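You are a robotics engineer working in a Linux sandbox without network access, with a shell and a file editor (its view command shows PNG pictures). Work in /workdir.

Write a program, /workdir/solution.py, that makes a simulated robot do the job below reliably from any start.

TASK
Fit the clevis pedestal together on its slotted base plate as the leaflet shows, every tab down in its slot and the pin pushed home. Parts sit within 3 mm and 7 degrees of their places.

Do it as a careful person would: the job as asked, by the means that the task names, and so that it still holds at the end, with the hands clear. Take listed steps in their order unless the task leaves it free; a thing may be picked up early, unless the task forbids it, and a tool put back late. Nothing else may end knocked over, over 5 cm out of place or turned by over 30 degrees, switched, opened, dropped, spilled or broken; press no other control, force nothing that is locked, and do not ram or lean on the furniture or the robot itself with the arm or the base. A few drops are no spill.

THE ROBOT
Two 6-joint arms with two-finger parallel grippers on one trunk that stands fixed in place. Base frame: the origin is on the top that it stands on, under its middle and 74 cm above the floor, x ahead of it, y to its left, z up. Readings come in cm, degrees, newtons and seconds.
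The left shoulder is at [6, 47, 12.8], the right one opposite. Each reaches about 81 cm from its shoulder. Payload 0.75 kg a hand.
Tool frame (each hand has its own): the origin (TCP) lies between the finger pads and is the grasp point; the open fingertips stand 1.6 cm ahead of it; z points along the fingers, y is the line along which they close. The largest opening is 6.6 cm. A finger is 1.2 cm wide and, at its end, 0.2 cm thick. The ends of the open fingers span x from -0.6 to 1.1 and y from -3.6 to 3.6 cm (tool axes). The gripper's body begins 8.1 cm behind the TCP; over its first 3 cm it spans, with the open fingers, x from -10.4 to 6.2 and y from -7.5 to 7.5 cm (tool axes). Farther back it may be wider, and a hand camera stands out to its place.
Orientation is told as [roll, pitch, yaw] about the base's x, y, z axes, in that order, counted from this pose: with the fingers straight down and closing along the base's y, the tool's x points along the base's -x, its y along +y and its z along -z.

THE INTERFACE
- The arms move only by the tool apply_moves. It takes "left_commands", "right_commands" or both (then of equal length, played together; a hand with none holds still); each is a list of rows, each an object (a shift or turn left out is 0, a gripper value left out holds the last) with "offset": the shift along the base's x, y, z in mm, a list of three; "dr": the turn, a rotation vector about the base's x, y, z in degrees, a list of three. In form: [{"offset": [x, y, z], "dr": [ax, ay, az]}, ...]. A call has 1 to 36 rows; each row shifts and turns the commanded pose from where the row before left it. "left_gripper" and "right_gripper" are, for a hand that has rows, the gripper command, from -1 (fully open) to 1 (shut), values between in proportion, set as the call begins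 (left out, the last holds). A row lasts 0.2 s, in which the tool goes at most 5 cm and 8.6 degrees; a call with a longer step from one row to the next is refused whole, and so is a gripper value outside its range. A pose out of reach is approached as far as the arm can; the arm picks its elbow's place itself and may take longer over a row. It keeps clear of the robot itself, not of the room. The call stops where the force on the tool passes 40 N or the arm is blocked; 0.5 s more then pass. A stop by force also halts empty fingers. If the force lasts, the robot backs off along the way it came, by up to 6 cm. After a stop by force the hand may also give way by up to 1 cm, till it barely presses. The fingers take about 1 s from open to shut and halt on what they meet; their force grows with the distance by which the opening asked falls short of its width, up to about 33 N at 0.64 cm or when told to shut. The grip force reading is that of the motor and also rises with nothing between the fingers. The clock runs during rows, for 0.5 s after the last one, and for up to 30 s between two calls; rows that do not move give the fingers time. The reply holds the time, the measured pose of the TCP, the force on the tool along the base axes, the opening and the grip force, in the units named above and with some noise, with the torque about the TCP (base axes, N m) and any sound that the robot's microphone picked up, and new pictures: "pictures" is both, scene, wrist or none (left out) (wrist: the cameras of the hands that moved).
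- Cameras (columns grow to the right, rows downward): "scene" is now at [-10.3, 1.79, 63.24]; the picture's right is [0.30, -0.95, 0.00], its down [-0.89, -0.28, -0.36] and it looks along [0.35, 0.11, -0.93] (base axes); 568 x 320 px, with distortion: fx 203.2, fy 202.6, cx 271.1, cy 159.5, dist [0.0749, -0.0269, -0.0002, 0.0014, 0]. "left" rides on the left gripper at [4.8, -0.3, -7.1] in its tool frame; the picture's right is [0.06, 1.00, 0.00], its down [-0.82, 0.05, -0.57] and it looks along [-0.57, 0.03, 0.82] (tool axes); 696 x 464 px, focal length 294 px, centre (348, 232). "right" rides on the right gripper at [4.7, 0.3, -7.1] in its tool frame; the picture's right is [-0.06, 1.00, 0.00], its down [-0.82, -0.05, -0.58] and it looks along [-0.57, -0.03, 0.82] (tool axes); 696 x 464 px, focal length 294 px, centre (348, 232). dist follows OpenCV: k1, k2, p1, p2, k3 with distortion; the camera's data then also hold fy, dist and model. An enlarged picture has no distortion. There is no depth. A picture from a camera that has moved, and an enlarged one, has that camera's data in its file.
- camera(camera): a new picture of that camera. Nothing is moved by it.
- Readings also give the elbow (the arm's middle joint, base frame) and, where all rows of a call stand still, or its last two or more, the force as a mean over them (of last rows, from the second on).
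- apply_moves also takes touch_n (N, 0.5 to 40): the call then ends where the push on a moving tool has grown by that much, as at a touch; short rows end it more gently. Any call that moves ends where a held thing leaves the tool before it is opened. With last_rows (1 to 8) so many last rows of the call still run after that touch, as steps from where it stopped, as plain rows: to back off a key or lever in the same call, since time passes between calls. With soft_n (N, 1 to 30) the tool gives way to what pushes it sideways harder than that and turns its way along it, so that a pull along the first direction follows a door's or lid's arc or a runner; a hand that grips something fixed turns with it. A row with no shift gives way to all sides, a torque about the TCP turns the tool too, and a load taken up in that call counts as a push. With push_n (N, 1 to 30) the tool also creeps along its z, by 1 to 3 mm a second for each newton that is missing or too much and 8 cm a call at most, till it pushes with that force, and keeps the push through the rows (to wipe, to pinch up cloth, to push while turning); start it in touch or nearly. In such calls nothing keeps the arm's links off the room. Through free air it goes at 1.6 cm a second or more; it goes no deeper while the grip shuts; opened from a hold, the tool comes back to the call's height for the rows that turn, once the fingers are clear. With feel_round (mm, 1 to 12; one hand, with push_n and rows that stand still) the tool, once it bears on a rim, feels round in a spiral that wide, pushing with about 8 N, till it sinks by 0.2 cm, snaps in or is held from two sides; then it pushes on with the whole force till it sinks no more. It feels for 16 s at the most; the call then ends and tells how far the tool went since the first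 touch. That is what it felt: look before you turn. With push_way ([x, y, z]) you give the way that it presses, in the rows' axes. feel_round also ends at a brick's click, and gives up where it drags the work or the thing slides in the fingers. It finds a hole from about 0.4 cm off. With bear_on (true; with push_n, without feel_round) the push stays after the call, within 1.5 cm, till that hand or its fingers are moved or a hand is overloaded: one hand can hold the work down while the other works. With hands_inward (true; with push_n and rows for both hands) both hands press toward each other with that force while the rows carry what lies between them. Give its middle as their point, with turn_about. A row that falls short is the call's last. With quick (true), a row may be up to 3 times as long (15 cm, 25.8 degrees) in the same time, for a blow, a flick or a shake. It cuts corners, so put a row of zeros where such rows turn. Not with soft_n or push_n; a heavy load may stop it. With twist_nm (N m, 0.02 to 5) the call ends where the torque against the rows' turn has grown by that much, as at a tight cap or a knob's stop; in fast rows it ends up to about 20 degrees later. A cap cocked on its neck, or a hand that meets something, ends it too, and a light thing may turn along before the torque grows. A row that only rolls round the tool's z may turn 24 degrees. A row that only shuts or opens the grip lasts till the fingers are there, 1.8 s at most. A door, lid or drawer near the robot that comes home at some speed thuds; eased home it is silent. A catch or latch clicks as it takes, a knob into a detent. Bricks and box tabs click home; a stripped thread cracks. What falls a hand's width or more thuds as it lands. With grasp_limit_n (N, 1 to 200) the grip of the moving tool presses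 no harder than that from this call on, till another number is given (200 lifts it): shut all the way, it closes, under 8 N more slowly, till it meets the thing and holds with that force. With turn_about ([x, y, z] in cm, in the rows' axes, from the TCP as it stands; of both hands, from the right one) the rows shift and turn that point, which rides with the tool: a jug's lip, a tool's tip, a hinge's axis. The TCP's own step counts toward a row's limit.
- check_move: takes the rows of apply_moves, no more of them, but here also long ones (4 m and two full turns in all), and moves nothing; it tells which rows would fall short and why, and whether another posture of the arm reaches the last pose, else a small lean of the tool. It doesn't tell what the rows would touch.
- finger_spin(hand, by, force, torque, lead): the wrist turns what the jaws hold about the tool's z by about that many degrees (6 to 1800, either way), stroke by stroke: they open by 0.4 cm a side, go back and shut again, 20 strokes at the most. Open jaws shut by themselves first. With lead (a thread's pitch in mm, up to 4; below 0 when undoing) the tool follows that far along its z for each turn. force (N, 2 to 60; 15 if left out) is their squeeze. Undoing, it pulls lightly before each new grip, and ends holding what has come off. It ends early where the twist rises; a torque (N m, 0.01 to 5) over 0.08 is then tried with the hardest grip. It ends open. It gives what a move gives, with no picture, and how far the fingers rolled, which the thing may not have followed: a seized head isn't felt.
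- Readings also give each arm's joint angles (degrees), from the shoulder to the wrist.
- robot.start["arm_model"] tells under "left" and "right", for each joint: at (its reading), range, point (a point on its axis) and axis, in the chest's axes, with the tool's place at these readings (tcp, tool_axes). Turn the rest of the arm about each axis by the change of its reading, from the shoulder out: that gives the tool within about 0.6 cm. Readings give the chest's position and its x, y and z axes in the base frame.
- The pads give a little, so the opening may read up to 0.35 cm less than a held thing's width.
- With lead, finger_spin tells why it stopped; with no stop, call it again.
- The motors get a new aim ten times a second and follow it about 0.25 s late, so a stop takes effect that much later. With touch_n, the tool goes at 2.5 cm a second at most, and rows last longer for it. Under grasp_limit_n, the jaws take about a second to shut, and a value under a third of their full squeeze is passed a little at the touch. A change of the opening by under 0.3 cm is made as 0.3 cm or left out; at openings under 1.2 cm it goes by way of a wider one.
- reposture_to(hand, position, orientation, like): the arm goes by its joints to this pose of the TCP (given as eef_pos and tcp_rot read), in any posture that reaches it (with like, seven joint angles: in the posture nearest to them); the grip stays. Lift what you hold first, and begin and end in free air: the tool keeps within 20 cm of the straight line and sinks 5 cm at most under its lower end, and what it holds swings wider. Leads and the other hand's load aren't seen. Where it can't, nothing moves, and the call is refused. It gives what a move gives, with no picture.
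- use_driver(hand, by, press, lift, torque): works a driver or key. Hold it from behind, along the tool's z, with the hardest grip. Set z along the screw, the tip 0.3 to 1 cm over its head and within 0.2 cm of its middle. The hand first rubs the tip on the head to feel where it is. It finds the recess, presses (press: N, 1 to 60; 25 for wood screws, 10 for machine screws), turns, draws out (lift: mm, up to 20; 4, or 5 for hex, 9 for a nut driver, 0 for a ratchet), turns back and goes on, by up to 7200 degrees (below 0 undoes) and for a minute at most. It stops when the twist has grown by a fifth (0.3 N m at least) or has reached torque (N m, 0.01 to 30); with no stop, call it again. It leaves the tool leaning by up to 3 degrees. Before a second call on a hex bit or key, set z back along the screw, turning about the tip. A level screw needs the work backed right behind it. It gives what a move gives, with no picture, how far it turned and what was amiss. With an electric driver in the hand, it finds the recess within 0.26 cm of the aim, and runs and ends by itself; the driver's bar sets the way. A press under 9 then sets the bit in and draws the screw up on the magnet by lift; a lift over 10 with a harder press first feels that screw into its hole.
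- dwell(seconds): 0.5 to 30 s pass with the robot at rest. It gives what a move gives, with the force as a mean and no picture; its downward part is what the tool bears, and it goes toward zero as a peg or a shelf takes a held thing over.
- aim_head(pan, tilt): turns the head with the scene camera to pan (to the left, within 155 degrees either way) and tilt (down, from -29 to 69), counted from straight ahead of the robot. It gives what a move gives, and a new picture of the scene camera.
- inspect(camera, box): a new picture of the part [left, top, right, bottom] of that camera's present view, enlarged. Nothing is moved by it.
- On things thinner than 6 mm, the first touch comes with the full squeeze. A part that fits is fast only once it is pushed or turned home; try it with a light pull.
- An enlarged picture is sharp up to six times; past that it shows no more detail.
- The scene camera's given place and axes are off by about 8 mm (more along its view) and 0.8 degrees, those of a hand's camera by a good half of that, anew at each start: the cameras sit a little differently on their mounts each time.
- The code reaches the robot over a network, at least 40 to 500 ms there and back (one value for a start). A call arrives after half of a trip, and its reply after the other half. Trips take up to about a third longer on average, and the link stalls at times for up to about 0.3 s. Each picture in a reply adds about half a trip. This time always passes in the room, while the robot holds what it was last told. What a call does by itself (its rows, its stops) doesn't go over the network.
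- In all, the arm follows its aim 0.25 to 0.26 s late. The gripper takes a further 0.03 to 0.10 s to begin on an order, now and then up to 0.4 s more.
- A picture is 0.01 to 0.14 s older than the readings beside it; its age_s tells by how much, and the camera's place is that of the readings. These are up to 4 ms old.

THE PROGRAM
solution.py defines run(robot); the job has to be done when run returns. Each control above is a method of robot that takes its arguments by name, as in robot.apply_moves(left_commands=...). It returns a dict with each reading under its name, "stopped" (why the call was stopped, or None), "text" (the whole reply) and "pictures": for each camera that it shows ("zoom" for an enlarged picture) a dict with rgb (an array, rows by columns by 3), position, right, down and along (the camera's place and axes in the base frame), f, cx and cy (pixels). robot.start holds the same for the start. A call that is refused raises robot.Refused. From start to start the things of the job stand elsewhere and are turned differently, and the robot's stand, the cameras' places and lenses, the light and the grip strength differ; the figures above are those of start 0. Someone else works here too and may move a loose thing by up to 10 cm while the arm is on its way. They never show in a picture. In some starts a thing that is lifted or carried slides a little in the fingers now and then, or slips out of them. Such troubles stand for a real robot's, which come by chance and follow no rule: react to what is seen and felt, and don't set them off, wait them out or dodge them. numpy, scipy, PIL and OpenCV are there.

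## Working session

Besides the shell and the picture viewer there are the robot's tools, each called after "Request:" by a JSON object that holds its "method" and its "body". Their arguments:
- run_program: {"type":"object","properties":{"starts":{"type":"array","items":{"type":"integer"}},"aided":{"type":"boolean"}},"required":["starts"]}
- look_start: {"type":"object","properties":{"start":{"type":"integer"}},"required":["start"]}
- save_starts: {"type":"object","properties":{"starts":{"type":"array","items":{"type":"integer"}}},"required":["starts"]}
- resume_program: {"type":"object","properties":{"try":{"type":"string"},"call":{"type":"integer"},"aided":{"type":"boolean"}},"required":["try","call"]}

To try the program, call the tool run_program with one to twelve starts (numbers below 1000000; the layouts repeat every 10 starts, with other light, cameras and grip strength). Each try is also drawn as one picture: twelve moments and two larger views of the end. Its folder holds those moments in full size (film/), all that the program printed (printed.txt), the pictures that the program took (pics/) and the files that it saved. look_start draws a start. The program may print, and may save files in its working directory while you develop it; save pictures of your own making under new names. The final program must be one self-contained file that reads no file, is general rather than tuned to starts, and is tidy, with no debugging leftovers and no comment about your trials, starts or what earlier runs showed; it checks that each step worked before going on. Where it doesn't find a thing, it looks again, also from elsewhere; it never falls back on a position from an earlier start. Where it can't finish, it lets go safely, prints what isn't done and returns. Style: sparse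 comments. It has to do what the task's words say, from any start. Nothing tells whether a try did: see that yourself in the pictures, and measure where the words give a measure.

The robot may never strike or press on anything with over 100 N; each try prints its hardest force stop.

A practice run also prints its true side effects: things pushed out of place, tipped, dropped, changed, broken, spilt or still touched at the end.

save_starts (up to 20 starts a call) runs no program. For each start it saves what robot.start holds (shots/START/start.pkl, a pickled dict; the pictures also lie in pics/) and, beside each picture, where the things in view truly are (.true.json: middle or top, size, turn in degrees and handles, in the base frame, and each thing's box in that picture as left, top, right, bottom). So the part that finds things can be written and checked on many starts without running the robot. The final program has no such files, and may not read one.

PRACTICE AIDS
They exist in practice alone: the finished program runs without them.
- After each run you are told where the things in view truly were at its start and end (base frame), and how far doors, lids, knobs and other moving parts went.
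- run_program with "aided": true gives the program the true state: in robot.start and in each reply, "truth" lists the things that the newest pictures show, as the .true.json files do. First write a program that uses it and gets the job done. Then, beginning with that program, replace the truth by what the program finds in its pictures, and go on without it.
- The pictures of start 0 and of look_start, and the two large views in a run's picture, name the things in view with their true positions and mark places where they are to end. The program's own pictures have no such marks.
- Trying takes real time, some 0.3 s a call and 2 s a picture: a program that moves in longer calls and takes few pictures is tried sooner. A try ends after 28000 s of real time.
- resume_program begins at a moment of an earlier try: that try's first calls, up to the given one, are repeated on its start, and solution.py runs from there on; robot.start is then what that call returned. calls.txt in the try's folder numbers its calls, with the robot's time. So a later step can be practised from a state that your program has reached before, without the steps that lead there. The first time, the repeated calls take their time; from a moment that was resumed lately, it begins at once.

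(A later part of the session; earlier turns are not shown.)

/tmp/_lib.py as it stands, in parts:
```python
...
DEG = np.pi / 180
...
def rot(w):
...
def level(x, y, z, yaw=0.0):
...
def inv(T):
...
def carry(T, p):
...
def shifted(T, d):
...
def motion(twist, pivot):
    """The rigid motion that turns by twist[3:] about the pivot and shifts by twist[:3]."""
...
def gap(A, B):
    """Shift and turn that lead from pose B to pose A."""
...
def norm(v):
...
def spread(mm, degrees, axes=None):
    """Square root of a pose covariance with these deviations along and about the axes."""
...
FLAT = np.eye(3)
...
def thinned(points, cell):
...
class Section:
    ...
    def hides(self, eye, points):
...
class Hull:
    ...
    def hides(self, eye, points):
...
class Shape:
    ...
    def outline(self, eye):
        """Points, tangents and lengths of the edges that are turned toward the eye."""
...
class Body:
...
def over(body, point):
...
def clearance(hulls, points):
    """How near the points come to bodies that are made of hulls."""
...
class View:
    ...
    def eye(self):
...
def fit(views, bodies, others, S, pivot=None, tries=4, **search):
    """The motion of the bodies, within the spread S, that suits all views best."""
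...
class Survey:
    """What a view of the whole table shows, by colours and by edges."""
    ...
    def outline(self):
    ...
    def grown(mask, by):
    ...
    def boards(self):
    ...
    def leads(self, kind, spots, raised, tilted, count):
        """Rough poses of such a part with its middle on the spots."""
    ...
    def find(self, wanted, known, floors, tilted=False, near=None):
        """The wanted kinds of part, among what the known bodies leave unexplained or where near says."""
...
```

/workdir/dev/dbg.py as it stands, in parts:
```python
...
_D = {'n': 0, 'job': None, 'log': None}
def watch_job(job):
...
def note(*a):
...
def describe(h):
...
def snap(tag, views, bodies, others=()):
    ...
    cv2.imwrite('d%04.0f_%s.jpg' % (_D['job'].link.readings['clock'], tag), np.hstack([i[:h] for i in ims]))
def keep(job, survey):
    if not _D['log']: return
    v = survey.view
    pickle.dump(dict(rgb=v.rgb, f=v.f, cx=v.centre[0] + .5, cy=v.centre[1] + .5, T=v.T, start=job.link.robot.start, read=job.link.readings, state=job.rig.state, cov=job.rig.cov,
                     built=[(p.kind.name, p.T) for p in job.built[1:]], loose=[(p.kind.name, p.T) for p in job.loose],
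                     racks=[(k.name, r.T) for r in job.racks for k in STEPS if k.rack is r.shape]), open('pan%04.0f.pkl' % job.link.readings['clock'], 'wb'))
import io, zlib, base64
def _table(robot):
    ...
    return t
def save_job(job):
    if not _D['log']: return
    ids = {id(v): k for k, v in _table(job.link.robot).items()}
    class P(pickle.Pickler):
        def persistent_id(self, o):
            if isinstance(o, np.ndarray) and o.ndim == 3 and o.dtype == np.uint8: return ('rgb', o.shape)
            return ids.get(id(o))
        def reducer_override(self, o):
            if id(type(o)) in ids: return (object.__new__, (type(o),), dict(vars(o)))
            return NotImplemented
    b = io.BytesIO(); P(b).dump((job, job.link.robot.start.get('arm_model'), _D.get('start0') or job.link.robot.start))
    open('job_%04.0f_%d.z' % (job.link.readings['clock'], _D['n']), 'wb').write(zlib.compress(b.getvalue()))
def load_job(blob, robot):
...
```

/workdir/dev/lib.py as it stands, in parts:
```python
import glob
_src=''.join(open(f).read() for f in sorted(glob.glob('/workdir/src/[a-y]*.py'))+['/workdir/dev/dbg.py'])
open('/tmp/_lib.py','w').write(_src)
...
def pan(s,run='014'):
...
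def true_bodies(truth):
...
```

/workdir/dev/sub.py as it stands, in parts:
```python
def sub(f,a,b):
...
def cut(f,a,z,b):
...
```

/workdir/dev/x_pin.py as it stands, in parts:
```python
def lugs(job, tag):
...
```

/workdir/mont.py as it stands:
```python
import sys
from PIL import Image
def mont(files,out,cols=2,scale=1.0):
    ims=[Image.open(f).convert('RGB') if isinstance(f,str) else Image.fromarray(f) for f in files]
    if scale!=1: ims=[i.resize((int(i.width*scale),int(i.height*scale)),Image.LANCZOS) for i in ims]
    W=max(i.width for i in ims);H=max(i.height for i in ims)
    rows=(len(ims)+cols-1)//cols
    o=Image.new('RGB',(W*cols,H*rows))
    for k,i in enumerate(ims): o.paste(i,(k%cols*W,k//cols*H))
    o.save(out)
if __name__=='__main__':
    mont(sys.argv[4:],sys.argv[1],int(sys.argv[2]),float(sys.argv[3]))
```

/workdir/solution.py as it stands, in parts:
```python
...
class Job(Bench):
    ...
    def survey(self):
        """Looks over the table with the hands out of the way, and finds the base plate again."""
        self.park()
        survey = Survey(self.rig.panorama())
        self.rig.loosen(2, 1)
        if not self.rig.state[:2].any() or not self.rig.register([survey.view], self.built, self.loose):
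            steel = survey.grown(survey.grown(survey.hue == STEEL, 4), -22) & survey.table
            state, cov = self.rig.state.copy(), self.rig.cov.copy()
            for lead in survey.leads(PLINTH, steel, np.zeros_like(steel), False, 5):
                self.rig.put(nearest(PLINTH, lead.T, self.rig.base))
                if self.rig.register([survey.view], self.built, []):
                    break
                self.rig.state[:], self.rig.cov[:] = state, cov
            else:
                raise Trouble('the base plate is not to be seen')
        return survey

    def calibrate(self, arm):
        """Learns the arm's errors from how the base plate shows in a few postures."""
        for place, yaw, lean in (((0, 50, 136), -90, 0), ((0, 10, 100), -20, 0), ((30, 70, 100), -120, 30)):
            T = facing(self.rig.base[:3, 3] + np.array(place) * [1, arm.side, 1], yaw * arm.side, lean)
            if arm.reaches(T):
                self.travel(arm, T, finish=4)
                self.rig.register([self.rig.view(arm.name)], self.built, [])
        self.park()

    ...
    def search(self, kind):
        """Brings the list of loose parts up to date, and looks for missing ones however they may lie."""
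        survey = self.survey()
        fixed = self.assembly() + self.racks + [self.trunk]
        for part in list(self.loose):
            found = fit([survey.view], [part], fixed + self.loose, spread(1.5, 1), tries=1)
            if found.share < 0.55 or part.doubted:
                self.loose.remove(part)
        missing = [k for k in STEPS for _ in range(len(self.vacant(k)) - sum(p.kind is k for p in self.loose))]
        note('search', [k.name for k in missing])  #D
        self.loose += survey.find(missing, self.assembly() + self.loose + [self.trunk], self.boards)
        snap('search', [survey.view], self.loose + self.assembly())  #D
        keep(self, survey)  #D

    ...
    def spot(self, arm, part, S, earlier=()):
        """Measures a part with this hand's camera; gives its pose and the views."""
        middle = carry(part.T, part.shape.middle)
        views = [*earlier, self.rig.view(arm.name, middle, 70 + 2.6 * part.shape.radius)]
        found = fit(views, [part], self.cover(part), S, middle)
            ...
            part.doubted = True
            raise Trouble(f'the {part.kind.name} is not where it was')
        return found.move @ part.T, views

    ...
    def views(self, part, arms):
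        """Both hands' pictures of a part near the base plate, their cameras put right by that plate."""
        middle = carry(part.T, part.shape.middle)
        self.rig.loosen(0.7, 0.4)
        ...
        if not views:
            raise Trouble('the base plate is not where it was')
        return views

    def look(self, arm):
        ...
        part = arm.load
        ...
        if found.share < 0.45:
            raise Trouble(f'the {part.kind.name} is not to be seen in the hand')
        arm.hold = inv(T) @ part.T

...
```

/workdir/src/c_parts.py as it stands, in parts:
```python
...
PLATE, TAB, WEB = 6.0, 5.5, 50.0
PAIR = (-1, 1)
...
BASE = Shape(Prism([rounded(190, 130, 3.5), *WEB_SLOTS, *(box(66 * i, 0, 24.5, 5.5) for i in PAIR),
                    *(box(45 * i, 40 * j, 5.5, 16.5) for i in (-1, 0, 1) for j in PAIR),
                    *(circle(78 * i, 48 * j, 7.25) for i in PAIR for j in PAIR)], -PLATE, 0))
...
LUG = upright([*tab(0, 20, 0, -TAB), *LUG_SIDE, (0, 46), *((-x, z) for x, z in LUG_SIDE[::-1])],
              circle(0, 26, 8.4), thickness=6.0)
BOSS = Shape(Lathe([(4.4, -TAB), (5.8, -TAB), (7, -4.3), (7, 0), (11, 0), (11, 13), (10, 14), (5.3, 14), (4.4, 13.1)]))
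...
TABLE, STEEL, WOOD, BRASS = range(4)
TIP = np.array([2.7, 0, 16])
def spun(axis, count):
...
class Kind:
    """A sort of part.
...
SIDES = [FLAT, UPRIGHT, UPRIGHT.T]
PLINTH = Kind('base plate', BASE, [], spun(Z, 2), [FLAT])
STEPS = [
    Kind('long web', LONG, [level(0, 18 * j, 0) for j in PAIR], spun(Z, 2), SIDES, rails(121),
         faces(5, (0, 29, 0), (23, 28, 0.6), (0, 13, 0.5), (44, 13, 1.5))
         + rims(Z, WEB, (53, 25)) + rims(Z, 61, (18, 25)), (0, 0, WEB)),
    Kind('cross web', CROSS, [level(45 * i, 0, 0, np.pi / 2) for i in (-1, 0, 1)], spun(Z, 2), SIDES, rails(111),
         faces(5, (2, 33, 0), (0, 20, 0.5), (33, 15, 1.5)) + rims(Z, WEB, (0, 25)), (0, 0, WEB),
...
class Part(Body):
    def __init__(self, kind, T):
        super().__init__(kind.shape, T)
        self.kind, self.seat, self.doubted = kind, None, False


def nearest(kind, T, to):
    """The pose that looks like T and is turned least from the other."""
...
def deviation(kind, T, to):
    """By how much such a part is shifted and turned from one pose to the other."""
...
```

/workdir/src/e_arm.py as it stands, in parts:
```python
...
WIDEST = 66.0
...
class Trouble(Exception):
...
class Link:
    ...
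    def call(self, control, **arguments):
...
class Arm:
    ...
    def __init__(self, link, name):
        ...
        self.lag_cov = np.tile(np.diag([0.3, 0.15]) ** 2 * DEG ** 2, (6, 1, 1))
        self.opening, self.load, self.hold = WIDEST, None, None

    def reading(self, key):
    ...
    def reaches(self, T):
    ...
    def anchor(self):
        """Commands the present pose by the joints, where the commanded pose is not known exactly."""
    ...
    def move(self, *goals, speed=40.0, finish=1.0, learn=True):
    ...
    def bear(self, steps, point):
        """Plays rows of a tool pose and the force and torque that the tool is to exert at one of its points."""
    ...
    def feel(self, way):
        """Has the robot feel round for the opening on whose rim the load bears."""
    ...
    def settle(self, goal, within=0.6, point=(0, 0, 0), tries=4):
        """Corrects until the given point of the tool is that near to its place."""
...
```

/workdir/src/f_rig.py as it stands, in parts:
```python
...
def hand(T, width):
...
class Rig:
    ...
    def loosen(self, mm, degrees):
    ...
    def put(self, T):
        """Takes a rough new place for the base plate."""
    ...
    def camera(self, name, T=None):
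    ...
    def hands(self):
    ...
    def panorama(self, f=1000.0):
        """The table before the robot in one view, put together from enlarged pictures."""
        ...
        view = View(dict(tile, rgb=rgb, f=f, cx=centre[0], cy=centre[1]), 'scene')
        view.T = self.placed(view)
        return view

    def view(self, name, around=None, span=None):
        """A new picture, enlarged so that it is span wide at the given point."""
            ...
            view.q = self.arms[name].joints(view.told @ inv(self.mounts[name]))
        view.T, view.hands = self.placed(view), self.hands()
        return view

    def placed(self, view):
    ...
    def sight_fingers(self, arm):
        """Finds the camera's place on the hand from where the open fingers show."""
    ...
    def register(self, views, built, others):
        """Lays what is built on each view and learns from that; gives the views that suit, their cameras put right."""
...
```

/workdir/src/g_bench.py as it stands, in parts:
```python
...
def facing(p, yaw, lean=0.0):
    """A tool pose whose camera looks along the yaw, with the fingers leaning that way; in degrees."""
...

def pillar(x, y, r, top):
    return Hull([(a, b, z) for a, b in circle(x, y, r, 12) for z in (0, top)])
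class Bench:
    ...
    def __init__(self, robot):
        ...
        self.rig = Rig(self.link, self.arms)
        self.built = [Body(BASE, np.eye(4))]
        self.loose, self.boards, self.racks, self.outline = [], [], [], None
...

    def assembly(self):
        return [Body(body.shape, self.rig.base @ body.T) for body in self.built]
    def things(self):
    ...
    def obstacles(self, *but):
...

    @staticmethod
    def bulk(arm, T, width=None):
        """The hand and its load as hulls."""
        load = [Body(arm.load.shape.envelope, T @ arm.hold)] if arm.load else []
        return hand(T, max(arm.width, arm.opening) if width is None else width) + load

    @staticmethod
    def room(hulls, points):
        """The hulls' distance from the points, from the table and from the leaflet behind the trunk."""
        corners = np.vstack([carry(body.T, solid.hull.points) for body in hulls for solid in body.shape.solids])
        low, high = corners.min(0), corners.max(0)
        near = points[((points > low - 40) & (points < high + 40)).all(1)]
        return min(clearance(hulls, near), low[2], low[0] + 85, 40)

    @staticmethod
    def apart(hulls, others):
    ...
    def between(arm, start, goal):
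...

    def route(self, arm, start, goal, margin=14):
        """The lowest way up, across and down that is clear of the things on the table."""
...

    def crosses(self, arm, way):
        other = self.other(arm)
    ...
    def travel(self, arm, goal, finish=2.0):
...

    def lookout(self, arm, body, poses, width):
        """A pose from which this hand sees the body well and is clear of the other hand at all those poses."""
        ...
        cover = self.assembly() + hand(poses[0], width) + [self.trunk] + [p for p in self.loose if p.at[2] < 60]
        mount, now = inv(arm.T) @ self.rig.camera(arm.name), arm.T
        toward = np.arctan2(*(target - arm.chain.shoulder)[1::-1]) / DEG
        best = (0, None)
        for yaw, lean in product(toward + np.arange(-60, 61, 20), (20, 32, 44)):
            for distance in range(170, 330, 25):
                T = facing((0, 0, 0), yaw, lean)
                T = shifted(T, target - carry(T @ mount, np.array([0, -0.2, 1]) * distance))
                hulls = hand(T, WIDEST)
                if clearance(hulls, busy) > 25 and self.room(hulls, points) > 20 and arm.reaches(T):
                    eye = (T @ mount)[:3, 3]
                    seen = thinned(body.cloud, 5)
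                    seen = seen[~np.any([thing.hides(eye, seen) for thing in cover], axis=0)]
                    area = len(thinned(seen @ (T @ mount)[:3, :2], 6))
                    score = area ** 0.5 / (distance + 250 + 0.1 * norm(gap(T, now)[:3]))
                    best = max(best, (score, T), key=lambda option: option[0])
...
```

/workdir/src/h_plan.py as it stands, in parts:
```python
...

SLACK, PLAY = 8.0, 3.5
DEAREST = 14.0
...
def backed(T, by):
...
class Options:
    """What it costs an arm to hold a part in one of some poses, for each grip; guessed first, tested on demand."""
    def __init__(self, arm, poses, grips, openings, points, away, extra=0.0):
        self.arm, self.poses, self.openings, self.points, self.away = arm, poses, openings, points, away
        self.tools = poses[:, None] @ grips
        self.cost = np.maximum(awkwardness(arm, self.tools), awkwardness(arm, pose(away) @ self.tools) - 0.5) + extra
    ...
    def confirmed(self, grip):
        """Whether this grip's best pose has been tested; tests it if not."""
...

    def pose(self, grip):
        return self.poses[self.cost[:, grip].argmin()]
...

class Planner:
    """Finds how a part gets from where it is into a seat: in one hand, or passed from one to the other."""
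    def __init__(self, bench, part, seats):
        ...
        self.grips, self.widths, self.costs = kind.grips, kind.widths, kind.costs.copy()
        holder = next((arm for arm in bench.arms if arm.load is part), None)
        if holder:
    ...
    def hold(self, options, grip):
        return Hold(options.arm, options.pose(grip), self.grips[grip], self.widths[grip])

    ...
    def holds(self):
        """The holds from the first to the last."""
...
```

View /workdir/runs/020_start2/film.png

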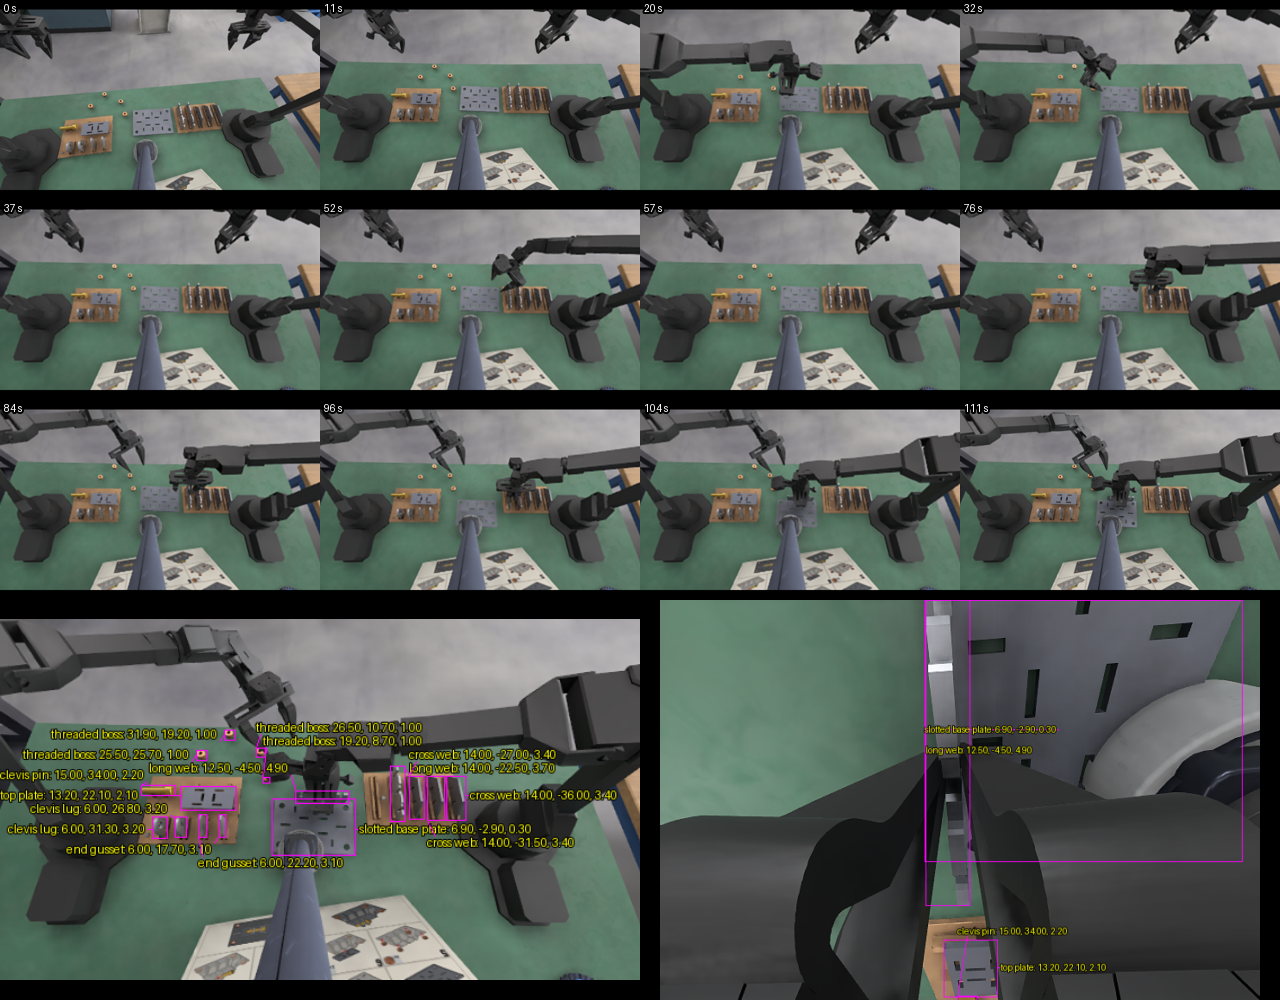

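```bash
cd /workdir && cat > src/i_eyes.py <<'E'
# ---------------------------------------------------------------- keeping track of the parts

class Scene(Bench):
    """Finds and measures the base plate and the parts."""

    def vacant(self, kind):
        return [seat for seat in kind.seats if not any(part.seat is seat for part in self.built)]

    def missing(self):
        return [kind for kind in STEPS for _ in range(len(self.vacant(kind)) - sum(p.kind is kind for p in self.loose))]

    def cover(self, *but):
        return [body for body in self.things() + [self.trunk] if body not in but]

    def survey(self):
        """Looks over the table with the hands out of the way, and finds the base plate again."""
        self.park()
        survey = Survey(self.rig.panorama())
        self.rig.loosen(2, 1)
        if not self.rig.state[:2].any() or not self.rig.register([survey.view], self.built, self.loose + [self.trunk]):
            steel = survey.grown(survey.grown(survey.hue == STEEL, 4), -22) & survey.table
            state, cov = self.rig.state.copy(), self.rig.cov.copy()
            for lead in survey.leads(PLINTH, steel, np.zeros_like(steel), False, 5):
                self.rig.put(nearest(PLINTH, lead.T, self.rig.base))
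                if self.rig.register([survey.view], self.built, [self.trunk]):
                    break
                self.rig.state[:], self.rig.cov[:] = state, cov
            else:
                keep(self, survey)  #D
                raise Trouble('the base plate is not to be seen')
        return survey

    def calibrate(self, arm):
        """Learns the arm's errors from how the base plate shows in a few postures."""
        for place, yaw, lean in (((0, 50, 136), -90, 0), ((0, 10, 100), -20, 0), ((30, 70, 100), -120, 30)):
            T = facing(self.rig.base[:3, 3] + np.array(place) * [1, arm.side, 1], yaw * arm.side, lean)
            if arm.reaches(T):
                self.travel(arm, T, finish=4)
                self.rig.register([self.rig.view(arm.name)], self.built, [])
        self.park()

    def begin(self):
        for arm in self.arms:
            self.travel(arm, self.rest(arm), finish=6)
            self.rig.sight_fingers(arm)
        self.survey()
        for arm in self.arms:
            self.calibrate(arm)
        survey = self.survey()
        self.boards, self.outline = survey.boards(), survey.outline()
        self.loose = survey.find(self.missing(), self.assembly() + [self.trunk], self.boards)
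        self.racks = [Body(part.kind.rack, part.T) for part in self.loose
                      if part.kind.rack and part.T[2, 2] > 0.99 and any(over(board, part.at) for board in self.boards)]
        if any(part.kind.short and part.T[:3, 0] @ self.rig.base[:3, 0] < 0 for part in self.loose):
            self.rig.state[2] += np.pi
        snap('survey', [survey.view], self.loose + self.assembly())  #D
        keep(self, survey)  #D

    def search(self):
        """Brings the list of loose parts up to date, and looks for missing ones however they may lie."""
        lost = [part for part in self.loose if part.doubted]
        survey = self.survey()
        for part in [part for part in self.loose if not self.holder(part)]:
            found = fit([survey.view], [part], self.cover(part), spread(1.5, 1), tries=1)
            if part.doubted or found.share < 0.55 and not any(arm.load for arm in self.arms):
                self.loose.remove(part)
        note('search', [k.name for k in self.missing()])  #D
        if lost:  #D
            keep(self, survey, self.around(lost[0].at * [1, 1, 0] + 20 * Z), lost)  #D
        self.loose += survey.find(self.missing(), self.assembly() + self.loose + [self.trunk], self.boards)
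        snap('search', [survey.view], self.loose + self.assembly())  #D

    def around(self, target):
        """Views of a place from several sides, taken from well above it."""
        views = []
        for arm in (arm for arm in self.arms if not arm.load):
            for yaw in bearing(target - arm.chain.shoulder) + np.array([-45, 55]) * arm.side:
                T = self.aimed(arm, target, yaw, 12, 280)
                if arm.reaches(T) and self.room(hand(T, WIDEST), self.obstacles()) > 20:
                    self.travel(arm, T, finish=5)
                    views.append(self.rig.view(arm.name, target, 320))
            self.park()
        return views

    def spot(self, arm, part, S, earlier=()):
        """Measures a part with this hand's camera; gives its pose and the views."""
        middle, cover = carry(part.T, part.shape.middle), self.cover(part)
        views = [*earlier, self.rig.view(arm.name, middle, 70 + 2.6 * part.shape.radius)]
        body = Body(part.shape, fit(views, [part], cover, S, middle).move @ part.T)
        found = fit(views[-1:], [body], cover, spread(0.7, 0.3), middle, 2)
        body.T = found.move @ body.T
        note('  spot %.2f %.0f' % (found.share, found.amount), gap(body.T, part.T) / [1, 1, 1, DEG, DEG, DEG], found.z[:3] * .7)  #D
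        snap('spot', views, [body], cover)  #D
        if found.share < 0.5:
            part.doubted = True
            raise Trouble(f'the {part.kind.name} is not where it was')
        return body.T, views

    def views(self, part, arm):
        """Both hands' pictures of a part near the base plate, their cameras put right by that plate."""
        middle = carry(part.T, part.shape.middle)
        self.rig.loosen(0.7, 0.4)
        views = [self.rig.view(arm.name), self.rig.view(self.other(arm).name, middle, 160 + part.shape.radius)]
        views = self.rig.register(views, self.built, self.loose + [self.trunk])
        if not views:
            raise Trouble('the base plate is not where it was')
        return views

    def measure(self, views, part, guesses, S, pivot, cover):
        """The part's pose near one of the guesses, and the fit there."""
        tried = [(fit(views, [Body(part.shape, T)], cover, S, pivot), T) for T in guesses]
        found, T = max(tried, key=lambda option: option[0].amount * option[0].share)
        T = found.move @ T
        found = fit(views, [Body(part.shape, T)], cover, spread(0.6, 0.9), pivot, 0)
        return found.move @ T, found

    def look(self, arm):
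        """Measures how the part lies in the hand; gives the views."""
        part = arm.load
        part.T = arm.T @ arm.hold
        views = self.views(part, arm)
        tool, cover = arm.T, self.cover(part)
        for mm, angles in ((4, [0]), (7, range(-60, 61, 12))):
            guesses = [tool @ motion(np.r_[0, 0, 0, Y * angle * DEG], TIP) @ arm.hold for angle in angles]
            T, found = self.measure(views, part, guesses, spread((mm, 1.5, mm), (2, 6, 2), tool), carry(tool, TIP), cover)
            if min(found.shares, default=0) > 0.6:
                break
        note('  look', np.array(found.shares), '%.0f' % found.amount, gap(inv(tool) @ T @ inv(arm.hold), np.eye(4)) / [1, 1, 1, DEG, DEG, DEG], 'base', self.rig.state[:3] / [1, 1, DEG])  #D
        snap('look', views, [Body(part.shape, T)] + self.assembly())  #D
        if found.share < 0.45:
            raise Trouble(f'the {part.kind.name} is not to be seen in the hand')
        part.T, arm.hold = T, inv(tool) @ T
        return views

    def audit(self, views, parts):
        """Where built parts are on the base plate, as far as the views show them; None for those that are gone."""
        base, cover = self.rig.base, self.cover()
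        for part in parts:
            body = cover[self.built.index(part)]
            others = [thing for thing in cover if thing is not body]
            found = fit(views, [body], others, spread(0.4, 0.8), tries=0)
            T = found.move @ body.T
            if found.amount > 45 * found.share:
                if found.share < 0.7:
                    T, found = self.measure(views, part, [body.T], spread(1, (5, 5, 1)), body.at, others)
                yield part, inv(base) @ T if found.share > 0.4 else None

    def accept(self, part):
        """Counts a loose part as built if it is home in a seat."""
        T = inv(self.rig.base) @ part.T
        for seat in self.vacant(part.kind):
            off, askew = deviation(part.kind, T, seat)
            if off < 1.3 and askew < 3 * DEG:
                self.loose.remove(part)
                self.built.append(part)
                part.seat, part.T = seat, motion(gap(nearest(part.kind, T, seat), seat) / 2, seat[:3, 3]) @ seat

    def examine(self, part, arm):
        """Measures a part that was left in its seat, and sees that the others are still in theirs."""
        T = inv(self.rig.base) @ part.T
        views = self.views(part, arm)
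        base = self.rig.base
        part.T, found = self.measure(views, part, [base @ T], spread(1 + 1.5 * abs(part.kind.out), 2, base),
                                     carry(base, T[:3, 3]), self.cover(part))
        note('  examine', np.array(found.shares), '%.0f' % found.amount, min(deviation(part.kind, part.T, base @ s) for s in part.kind.seats) / np.array([1, DEG]))  #D
        snap('examine', views, [part] + self.assembly())  #D
        part.doubted = found.share < 0.45
        for other, T in list(self.audit(views, self.built[1:])):
            if T is None or np.greater(deviation(other.kind, T, other.seat), (2.2, 5 * DEG)).any():
                note('  UNSEATED', other.kind.name, other.seat[:3, 3], T is not None and gap(T, other.T) / [1, 1, 1, DEG, DEG, DEG])  #D
                self.built.remove(other)
                self.loose.append(other)
                other.T, other.seat, other.doubted = base @ (other.T if T is None else T), None, T is None
        if not part.doubted:
            self.accept(part)
        if any(other.doubted for other in self.loose):
            raise Trouble('a part did not stay in its seat')


E
cat > src/k_job.py <<'E'
# ---------------------------------------------------------------- the job

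class Entry:
    """The way of a held part down into its seat."""

    def __init__(self, scene, arm, seat):
        self.scene, self.rig, self.arm, self.seat, self.kind = scene, scene.rig, arm, seat, arm.load.kind
        self.nose = carry(inv(seat), seat[:3, 3] - self.kind.out * (self.kind.gates[0] if self.kind.short else TAB))

    @property
    def outward(self):
        return self.rig.base[:3, :3] @ self.kind.out

    def at(self, out):
        aside = self.kind.berth * np.clip((out - self.kind.gates[0] - 7) / 9, 0, 1)
        return self.rig.base @ shifted(self.seat, self.kind.out * out) @ pose(X * aside) @ inv(self.arm.hold)

    def room(self, out):
        return self.scene.room(hand(self.at(out), self.arm.width), self.scene.obstacles(self.arm.load))

    def error(self):
        """How far out the part's leading end is, and how far aside."""
        T, home = self.arm.T @ self.arm.hold, self.at(0) @ self.arm.hold
        note('    at', gap(inv(self.rig.base) @ T, self.seat) / [1, 1, 1, DEG, DEG, DEG], self.arm.reading('wrist_force'))  #D
        shift = carry(T, self.nose) - carry(home, self.nose)
        return shift @ self.outward, norm(np.cross(shift, self.outward))

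    def line_up(self):
        """Comes up to the first opening in steps that all go one way, so that the joints' lag gets known."""
        for out in (10, 7, 5, 4, 3.2, 2.5, 1.8):
            self.arm.move(self.at(self.kind.gates[0] + out), speed=2, finish=0.5)
            if self.error()[1] < 0.6 and out < 6:
                break

    def through(self, gate, feel):
        arm = self.arm
        if gate < self.kind.gates[0]:
            arm.move(self.at(gate + 2), speed=3, learn=False)
        for beyond in (4, 7, 10):
            arm.move(self.at(gate - beyond), speed=1.5, learn=False)
            if self.error()[0] < gate - 2.2:
                return True
            if arm.reading('wrist_force') @ self.outward > 4:
                break
        if feel:
            arm.feel(-self.outward)
        return feel and self.error()[0] < gate - 2.2

    def enter(self, attempt):
        if not all(self.through(gate, attempt > 0 and gate == TAB) for gate in self.kind.gates):
            return False
        if not self.arm.adrift:
            self.arm.move(self.at(-2), speed=2, learn=False)
        return self.error()[0] < 3.3

    def withdraw(self):
        by = self.kind.gates[0] + 13 - self.error()[0]
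        self.arm.move(shifted(self.arm.T, self.outward * by), speed=3, learn=False)
        self.arm.anchor()


class Threading(Entry):
    """The pin's way through the lugs. It rides low in their holes, since a lug that is lifted topples."""
    sink = 0.6

    def at(self, out):
        return shifted(super().at(out), -self.sink * Z)

    def enter(self, attempt):
        out, strains = self.error()[0], 0
        last = next((by for by in range(self.kind.short) if self.room(by) > 1), self.kind.short)
        while out > last and strains < 4:
            out = max(last, out - (2.2 if any(gate - 4 < out < gate + 5 for gate in self.kind.gates) else 4.5))
            self.arm.move(self.at(out), speed=1.5, learn=out > self.kind.gates[0])
            self.error()  #D
            if self.scene.strained(self.scene.look(self.arm)):
                out, strains, self.sink = self.error()[0] + 4, strains + 1, min(self.sink + 0.35, 1.4)
                self.arm.move(self.at(out), speed=1.5, learn=False)
        return out <= last and self.error()[0] < last + 8

    def withdraw(self):
        for out in np.arange(self.error()[0] + 5, self.kind.gates[0] + 18, 5):
            self.arm.move(self.at(out), speed=2, learn=False)


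class Job(Scene):

    def strained(self, views):
        """Whether a lug is about to come out of its slot."""
        for lug, T in self.audit(views, [part for part in self.built if part.shape is LUG]):
            note('    lug', T is not None and gap(T, lug.T)[[2, 4]] / [1, DEG])  #D
            if T is None or T[2, 3] - lug.at[2] > 1.05 or deviation(lug.kind, T, lug.seat)[1] > 9.5 * DEG:
                return True
        return False

    def grasp(self, hold, part, S):
        """Measures the part from where the hand is and from just before it, goes in and shuts the fingers."""
        arm, arm.opening = hold.arm, hold.opening
        near = carry(inv(hold.grip), part.shape.cloud) - TIP
        inside = -near[np.abs(near[:, 0]) < 9, 2].min(initial=0)
        part.T = nearest(part.kind, part.T, hold.T)
        T, views = self.spot(arm, part, S)
        arm.move(backed(T @ hold.grip, inside + 28), backed(T @ hold.grip, inside + 12), speed=15)
        part.T = self.spot(arm, part, S, views)[0]
        goal = part.T @ hold.grip
        for by in [inside + 3] + [inside - 5] * int(inside > 8) + [0]:
            arm.move(backed(goal, by), speed=5)
            arm.settle(backed(goal, by), max(0.27 * hold.slack, 1.0) if by else 1.2, TIP, 3)
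            miss = gap(inv(arm.T) @ backed(goal, by), np.eye(4))
            if norm(miss) > 3.5:
                break
        else:
            arm.grip(0)
        note('  grasp', arm.name, '%.1f' % arm.width, arm.reading('grasp_force'), miss / [1, 1, 1, DEG, DEG, DEG])  #D
        if arm.opening or not hold.width - 4 < arm.width < hold.width + 2:
            arm.grip(hold.opening)
            arm.move(backed(arm.T, 40), speed=10)
            raise Trouble(f'the fingers missed the {part.kind.name}')
        arm.load, arm.hold = part, motion(miss * [1, 0, 1, 0, 1, 0], np.zeros(3)) @ inv(hold.grip)
        arm.waiting = shifted(arm.T, 30 * Z)

    def let_go(self, arm):
        arm.bear([(arm.T, np.zeros(3))], TIP)
        arm.load.T = arm.T @ arm.hold
        arm.load = None
        arm.grip(min(max(arm.width + 2 * PLAY + 1, 12.5), WIDEST))
        arm.move(backed(arm.T, 40), speed=8, finish=4)

    def vantage(self, hold):
        """A pose before the grip and a little aside, from which the part shows more than its rim."""
        points, outer = self.obstacles(), np.sign(hold.tool[:3, 1] @ (hold.T[:3, 3] - hold.arm.chain.shoulder))
        for by, aside in product((60, 85, 110), (35, -35, 0)):
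            T = hold.tool @ pose((0, aside * outer, -by))
            if hold.arm.reaches(T) and self.room(hand(T, WIDEST), points) > 10:
                return T
        return backed(hold.tool, 35)

    def approach(self, hold):
        hold.arm.opening = WIDEST
        self.travel(hold.arm, self.vantage(hold), finish=4)

    def pick(self, hold, part):
        self.approach(hold)
        self.grasp(hold, part, spread((4, 4, 2), (1, 1, 3)))
        hold.arm.move(shifted(hold.arm.T, 22 * Z), speed=5, finish=4)

    def hand_over(self, giving, taking, part):
        giver = giving.arm
        self.approach(taking)
        self.travel(giver, backed(giving.tool, 50))
        self.approach(taking)
        giver.move(giving.tool, speed=15)
        part.T = giver.T @ giver.hold
        self.grasp(taking, part, spread((5, 3, 5), (2, 7, 2), giver.T))
        self.let_go(giver)

    def watch(self, hold, part, start):
        """Brings the other hand to where it sees the seat."""
        out = self.rig.base[:3, :3] @ part.kind.out
        poses = [shifted(hold.tool, out * by) for by in (part.kind.gates[0], 0, part.kind.gates[0] + 15)]
        above = [shifted(T, Z * max(0, poses[-1][2, 3] + 60 - T[2, 3])) for T in (start, poses[-1])]
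        poses += [backed(hold.tool, 40)] + self.between(hold.arm, *above)
        other = self.other(hold.arm)
        other.opening = WIDEST
        self.travel(other, self.lookout(other, Body(part.shape, shifted(hold.T, out * 8)), poses, hold.width), finish=5)

    def insert(self, arm, seat):
        kind = arm.load.kind
        entry = (Threading if kind.short else Entry)(self, arm, seat)
        self.travel(arm, entry.at(kind.gates[0] + 16))
        for attempt in range(5):
            self.look(arm)
            if entry.room(kind.short) < -0.5 or not arm.reaches(entry.at(kind.short)):
                raise Trouble(f'the {kind.name} has slid too far in the fingers')
            entry.line_up()
            if entry.enter(attempt):
                return self.let_go(arm)
            entry.withdraw()
        raise Trouble(f'the {kind.name} does not go in')

    def bring(self, part):
        """Takes a part to a vacant seat and leaves it there; gives the arm that did it."""
        kind = part.kind
        first, *passing, last = Planner(self, part, self.vacant(kind)).holds()
        note('==', kind.name, *(describe(h) for h in (first, *passing, last)))  #D
        seat = shifted(inv(self.rig.base) @ last.T, -kind.out * kind.short)
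        if not passing:
            if not self.holder(part):
                self.approach(first)
            self.watch(last, part, first.tool)
        if not self.holder(part):
            self.pick(first, part)
        if passing:
            self.hand_over(*passing, part)
            self.watch(last, part, last.arm.T)
        self.insert(last.arm, seat)
        part.presses = 0
        return last.arm

    def left_to_go(self, part):
        """How far a part that has entered a vacant seat is from home; None if it has entered none."""
        kind, T = part.kind, inv(self.rig.base) @ part.T
        for seat in self.vacant(kind):
            out = (T - seat)[:3, 3] @ kind.out
            off, askew = deviation(kind, T, shifted(seat, kind.out * out))
            if off < 3 and askew < 8 * DEG and -2 < out < np.median(kind.gates) - 1.5:
                return out
        return None

    def press(self, part, left):
        """Pushes a part home with the fingertips; gives the arm that did it."""
        kind, out = part.kind, self.rig.base[:3, :3] @ part.kind.out
        hold = pressing(self, part)
        arm, T = hold.arm, hold.tool
        touch = next((by for by in np.arange(0, 20, 0.25)
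                      if clearance(hand(shifted(T, -out * by), hold.width), part.cloud) < 0), STANDOFF)
        arm.opening = hold.width
        self.travel(arm, backed(T, 30))
        self.watch(Hold(arm, part.T, inv(part.T) @ T, hold.width), part, T)
        before = self.rig.base
        self.views(part, arm)
        T, part.T = (self.rig.base @ inv(before) @ P for P in (T, part.T))
        end = touch + left + (1.5 if kind.short else 4)
        for by in np.r_[0, np.arange(end, touch - 9, -2.5)[::-1]]:
            arm.move(shifted(T, -out * by), speed=2 if by else 8, learn=by < touch)
            note('  press', arm.name, touch, left, by, gap(arm.T, T)[:3], arm.reading('wrist_force'))  #D
            if by > touch and kind.short and self.strained(self.views(part, arm)):
                break
        arm.move(T, backed(T, 30), speed=4, finish=4)
        arm.grip(WIDEST)
        part.T, part.presses = shifted(part.T, -out * left), part.presses + 1
        return arm

    def free_base(self):
        """Draws the base plate away from the trunk if it has got too near to it."""
        for _ in range(4):
            plate = Part(PLINTH, self.rig.base)
            lack = 18 - clearance([self.trunk], plate.cloud)
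            hold = lack > 0 and pulling(self, plate)
            if not hold:
                return
            note('== pull', lack, describe(hold))  #D
            self.approach(hold)
            self.grasp(hold, plate, spread((2, 2, 1), (0.5, 0.5, 1)))
            hold.arm.move(shifted(hold.arm.T, X * min(lack + 20, 55)), speed=4, learn=False)
            self.let_go(hold.arm)
            self.survey()

    def fit_one(self, kind):
        """One attempt at getting one more part of this kind home."""
        parts = [part for part in self.loose if self.holder(part)] or [p for p in self.loose if p.kind is kind]
        if not parts:
            raise Trouble(f'no {kind.name} is to be seen')
        part = min(parts, key=lambda p: norm(p.at - self.rig.base[:3, 3]))
        left = None if self.holder(part) or part.presses > 2 else self.left_to_go(part)
        self.examine(part, self.bring(part) if left is None else self.press(part, left))

    def recover(self):
        for arm in self.arms:
            arm.adrift = True
            if arm.load:
                arm.load.T = arm.T @ arm.hold
                self.link.call('dwell', seconds=1.5)
                if arm.width < 2:
                    arm.load.doubted, arm.load = True, None
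            if not arm.load and arm.width < 2:
                arm.move(backed(arm.T, 40), speed=10, learn=False)
                arm.opening = WIDEST
        self.search()
        self.free_base()

    def work(self):
        troubles, upset = 0, False
        while (kind := next(filter(self.vacant, STEPS), None)) and troubles < 7:
            save_job(self)  #D
            try:
                if upset:
                    self.recover()
                upset = False
                self.fit_one(kind)
            except Trouble as trouble:
                note('TROUBLE', trouble)  #D
                print('TROUBLE', self.link.readings['clock'], trouble)  #D
                troubles, upset = troubles + 1, True
        self.park()


def run(robot):
    job = Job(robot)
    watch_job(job)  #D
    try:
        job.begin()
        job.work()
    except Trouble as trouble:
        print(f'Stopped: {trouble}.')
    left = [f'{len(job.vacant(kind))} x {kind.name}' for kind in STEPS if job.vacant(kind)]
    print('Not fitted: ' + ', '.join(left) if left else 'The pedestal is fitted together.')
E
cat > /tmp/e.py <<'E'
exec(open('/workdir/dev/sub.py').read())
sub('c_parts.py',"self.kind, self.seat, self.doubted = kind, None, False","self.kind, self.seat, self.doubted, self.presses = kind, None, False, 0")
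sub('c_parts.py',"PLINTH = Kind('base plate', BASE, [], spun(Z, 2), [FLAT])","""PLINTH = Kind('base plate', BASE, [], spun(Z, 2), [FLAT], None,
              [((78, 58.8 * j, -2), Y, 12.4, 2, 0) for j in PAIR] + [((88.8, 48 * j, -2), X, 12.4, 2, 0) for j in PAIR])""")
sub('e_arm.py',"self.opening, self.load, self.hold = WIDEST, None, None","self.opening, self.load, self.hold, self.waiting = WIDEST, None, None, None")
sub('f_rig.py',"""        view.T = self.placed(view)
        return view
""","""        view.T, view.hands = self.placed(view), self.hands()
        return view
""")
sub('g_bench.py',"self.built = [Body(BASE, np.eye(4))]","self.built = [Part(PLINTH, np.eye(4))]")
sub('g_bench.py',"def pillar(","def bearing(v):\n    return np.arctan2(v[1], v[0]) / DEG\n\n\ndef pillar(")
sub('g_bench.py',"    def assembly(self):","""    def holder(self, part):
        return next((arm for arm in self.arms if arm.load is part), None)

    def assembly(self):""")
cut('g_bench.py',"    def route(self","    def crosses(",'''    def detour(self, arm, start, goal, points):
        """A stopover, if there is one, that spares carrying the load over high things."""
        a, b = (carry(T @ arm.hold, arm.load.shape.middle)[:2] for T in (start, goal))
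        spots = (a + b) / 2 + np.array(list(product(range(-120, 121, 20), repeat=2)))
        high, cost = cKDTree(points[points[:, 2] > 30, :2]), 0
        for end in (a, b):
            near = high.query(end + (spots - end) * np.linspace(0, 1, 20)[:, None, None])[0]
            cost = cost + np.linalg.norm(spots - end, axis=1) * (1 + 8 * (1 - near / 35).clip(0).mean(0))
        straight = self.between(arm, start, goal)
        for k in np.argsort(cost)[:(cost < 0.8 * cost[len(cost) // 2] - 40).sum()]:
            T = straight[int((len(straight) - 1) * norm(spots[k] - a) / (norm(spots[k] - a) + norm(spots[k] - b)))]
            T = shifted(T, np.r_[spots[k] - carry(T @ arm.hold, arm.load.shape.middle)[:2], 0])
            if (cv2.pointPolygonTest(self.outline, tuple(spots[k]), True) > 60 and arm.reaches(T)
                    and self.room(self.bulk(arm, shifted(T, 25 * Z)), points) > 14):
                return [T]
        return []

    def route(self, arm, start, goal, margin=14):
        """The lowest way up, across and down that is clear of the things on the table."""
        points = self.obstacles(arm.load, self.other(arm).load)
        detour = self.detour(arm, start, goal, points) if arm.load else []
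        for height, via in product(min(start[2, 3], goal[2, 3]) + np.arange(0, 220, 12), [detour] + [[]] * len(detour)):
            way = [shifted(T, Z * max(0, height - T[2, 3])) for T in (start, *via, goal)]
            if all(self.room(self.bulk(arm, T), points) > margin
                   for a, b in zip(way, way[1:]) for T in self.between(arm, a, b)):
                return way[int(height <= start[2, 3]):] + [goal] * int(height > goal[2, 3])
        raise Trouble(f'no clear way for the {arm.name} hand')

''')
cut('g_bench.py',"    @staticmethod\n    def rest(","    def lookout(",'''    @staticmethod
    def rest(arm):
        return arm.waiting if arm.load else facing((300, 300 * arm.side, 190), -40 * arm.side)

    def park(self):
        for arm in sorted(self.arms, key=lambda arm: bool(arm.load)):
            if norm(gap(arm.T, self.rest(arm))) > 15:
                self.travel(arm, self.rest(arm), finish=6)

    def aimed(self, arm, target, yaw, lean, distance):
        """The tool pose whose camera has the target that far ahead, between the open fingers."""
        T = facing((0, 0, 0), yaw, lean)
        return shifted(T, target - carry(self.rig.camera(arm.name, T), np.array([0, -0.2, 1]) * distance))

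''')
sub('g_bench.py',"""        mount, now = inv(arm.T) @ self.rig.camera(arm.name), arm.T
        toward = np.arctan2(*(target - arm.chain.shoulder)[1::-1]) / DEG
        best = (0, None)
        for yaw, lean in product(toward + np.arange(-60, 61, 20), (20, 32, 44)):
            for distance in range(170, 330, 25):
                T = facing((0, 0, 0), yaw, lean)
                T = shifted(T, target - carry(T @ mount, np.array([0, -0.2, 1]) * distance))
""","""        best, now = (0, None), arm.T
        for yaw, lean in product(bearing(target - arm.chain.shoulder) + np.arange(-60, 61, 20), (20, 32, 44)):
            for distance in range(170, 330, 25):
                T = self.aimed(arm, target, yaw, lean, distance)
""")
sub('g_bench.py',"""                    eye = (T @ mount)[:3, 3]
                    seen = thinned(body.cloud, 5)
                    seen = seen[~np.any([thing.hides(eye, seen) for thing in cover], axis=0)]
                    area = len(thinned(seen @ (T @ mount)[:3, :2], 6))
""","""                    camera, seen = self.rig.camera(arm.name, T), thinned(body.cloud, 5)
                    seen = seen[~np.any([thing.hides(camera[:3, 3], seen) for thing in cover], axis=0)]
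                    area = len(thinned(seen @ camera[:3, :2], 6))
""")
sub('h_plan.py',"SLACK, PLAY = 8.0, 3.5","SLACK, PLAY, STANDOFF = 8.0, 3.5, 14.0")
cut('h_plan.py',"    def pose(self, grip):","class Planner:",'''    def hold(self, grip, width, slack=SLACK):
        return Hold(self.arm, self.poses[self.cost[:, grip].argmin()], self.grips[grip], width, slack)


class Hold:
    """An arm's grip on a part, and the part's pose for which it is meant."""

    def __init__(self, arm, T, grip, width, slack=SLACK):
        self.arm, self.T, self.grip, self.width, self.slack = arm, T, grip, width, slack
        self.tool, self.opening = T @ grip, min(width + 2 * slack, WIDEST)


def cheapest(choices, width, slack):
    while (best := min(choices, key=lambda options: options.cost.min())).cost.min() < DEAREST:
        grip = best.cost.min(0).argmin()
        if best.confirmed(grip):
            return best.hold(grip, width, slack)
    return None


def pressing(bench, part):
    """The hold whose fingertips stand just off the part's crown."""
    kind, out = part.kind, bench.rig.base[:3, :3] @ part.kind.out
    side, width = np.cross(kind.out, Y), 13.0 * (kind.shape is BOSS)
    tips = np.array([pose(kind.crown, rot(Y * a * DEG) @ np.array([side * s, Y * s, -kind.out]).T) @ pose(-TIP)
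                     for a in range(-70, 71, 10) for s in PAIR])
    poses = np.array([shifted(T, out * STANDOFF) for T in part.T @ kind.turns if T[:3, :3] @ kind.out @ out > 0])
    slant = 3 * (1 + tips[:, :3, 2] @ kind.out)
    hold = cheapest([Options(arm, poses, tips, np.full(len(tips), width + 2 * PLAY), bench.obstacles(), out * 10, slant)
                     for arm in bench.arms], width, 0)
    if hold is None:
        raise Trouble(f'no hand can press the {kind.name} home')
    return hold


def pulling(bench, plate):
    """A free hand's hold on the base plate, between a hole and the rim."""
    points, grips = bench.obstacles()[len(BASE.cloud):], PLINTH.grips
    lever = np.abs((plate.T @ PLINTH.turns[:, None] @ grips)[..., 1, 3] - plate.at[1]) / 30
    slant = np.where(grips[:, 2, 2] < -0.95, 0, np.inf)
    return cheapest([Options(arm, plate.T @ PLINTH.turns, grips, PLINTH.widths + 2 * PLAY, points, 40 * Z, lever + slant)
                     for arm in bench.arms if not arm.load], PLINTH.widths[0], 2.5)


''')
sub('h_plan.py',"self.arm, self.poses, self.openings, self.points, self.away = arm, poses, openings, points, away\n        self.tools = poses[:, None] @ grips","self.arm, self.poses, self.openings, self.points, self.away = arm, poses, openings, points, away\n        self.grips, self.tools = grips, poses[:, None] @ grips")
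sub('h_plan.py',"return Hold(options.arm, options.pose(grip), self.grips[grip], self.widths[grip])","return options.hold(grip, self.widths[grip])")
sub('h_plan.py',"holder = next((arm for arm in bench.arms if arm.load is part), None)","holder = bench.holder(part)")
cut('/workdir/dev/dbg.py',"def keep(","import io,",'''def keep(job, survey, views=(), lost=()):
    if not _D['log']: return
    pack = lambda v: dict(name=v.name, rgb=cv2.imencode('.png', v.rgb)[1], f=v.f, cx=v.centre[0] + .5, cy=v.centre[1] + .5, T=v.T, told=v.told, q=v.q)
    truth = job.link.call('camera', camera='scene').get('truth')
    pickle.dump(dict(views=[pack(v) for v in [survey.view, *views]], truth=truth, job=save_job(job, False), lost=[(p.kind.name, p.T) for p in lost], start={k: v for k, v in (_D.get('start0') or job.link.robot.start).items() if k != 'pictures'}),
                open('pan%04.0f.pkl' % job.link.readings['clock'], 'wb'))
''')
sub('/workdir/dev/dbg.py',"def save_job(job):","def save_job(job, write=True):")
sub('/workdir/dev/dbg.py',"    open('job_%04.0f","    if not write: return zlib.compress(b.getvalue())\n    open('job_%04.0f")
E
python /tmp/e.py && python build.py && python - <<'E'
exec(open('/workdir/dev/lib.py').read())
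v,d=pan(2)
class F:
    start=d['start']; Refused=ValueError
    def check_move(s,**k): return {'text':'ok'}
job=load_job(open(sorted(glob.glob('runs/020_start9/job_*'))[9],'rb').read(),F())
job.built[0]=Part(PLINTH,np.eye(4)); job.__class__=Job
L,R=job.arms
print(len(job.built),clearance([job.trunk],Part(PLINTH,level(139,0,6,61*DEG)).cloud),clearance([job.trunk],Part(PLINTH,level(139,0,6,90*DEG)).cloud),clearance([job.trunk],Part(PLINTH,level(69,-29,6,90*DEG)).cloud))
p=[p for p in job.loose if p.shape is BOSS][0]
a,b=Planner(job,p,job.vacant(p.kind)).holds(); L.load=p; L.hold=inv(a.grip); L.opening=22
t=time.time(); print([T[:3,3] for T in job.route(L,shifted(a.tool,22*Z),shifted(b.tool,21*Z))],a.tool[:3,3],time.time()-t)
print(describe(pulling(job,Part(PLINTH,job.rig.base))))
job=load_job(open(sorted(glob.glob('runs/020_start9/job_0857*'))[0],'rb').read(),F())
p=job.loose[0]; p.T=job.rig.base@shifted(p.kind.seats[0],-3*X); t=time.time(); print(describe(pressing(job,p)),time.time()-t)
for s in range(10):
    for t in json.load(open(glob.glob(f'shots/{s}/pics/*scene.true.json')[0])) if 1 else []:
        if isinstance(t,dict) and 'base' in t.get('name',''): print(s,t.get('centre'),t.get('yaw'),round(clearance([job.trunk],true_bodies([t])[0].cloud)))
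E
```

```text
9 6.7347101621958245 23.374399999999994 -6.0
[array([291.69, 405.77,  71.5 ]), array([242.88,  51.66,  71.5 ]), array([242.88,  51.66,  47.5 ])] [291.69 405.77  25.92] 0.5777275562286377
| r tip[ 78. -59.  -4.] at[256.  54.  18.] z[ 0.  0. -1.] face76
| r tip[-14.   0.   0.] at[167. -63. 103.] z[ 0.12  0.49 -0.87] face76 0.030991554260253906
```

```bash
cd /workdir && python - <<'E'
exec(open('/workdir/dev/lib.py').read())
v,d=pan(2)
class F:
    start=d['start']; Refused=ValueError
job=Job(F())
for s in range(10):
    j=json.load(open(glob.glob(f'shots/{s}/pics/*scene.true.json')[0]))
    if s==0: print(type(j), list(j)[:5] if isinstance(j,dict) else j[0])
    for t in (j['things'] if isinstance(j,dict) else j):
        if 'base' in t.get('name',''): print(s,t.get('centre'),t.get('yaw'),round(clearance([job.trunk],true_bodies([t])[0].cloud)))
E
```

```text
<class 'dict'> ['time_s', 'things']
0 [18.2, -0.8, 0.3] 61.0 46
1 [13.9, -2.4, 0.3] 82.0 26
2 [14.3, -4.5, 0.3] 88.0 29
3 [14.4, 0.1, 0.3] 82.0 27
4 [18.1, -0.6, 0.3] 84.0 64
5 [15.5, 1.6, 0.3] 83.0 36
6 [16.2, -2.0, 0.3] 96.0 43
7 [16.5, -0.9, 0.3] 75.0 46
8 [17.3, -2.3, 0.3] 90.0 56
9 [17.5, -1.3, 0.3] 76.0 54
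```

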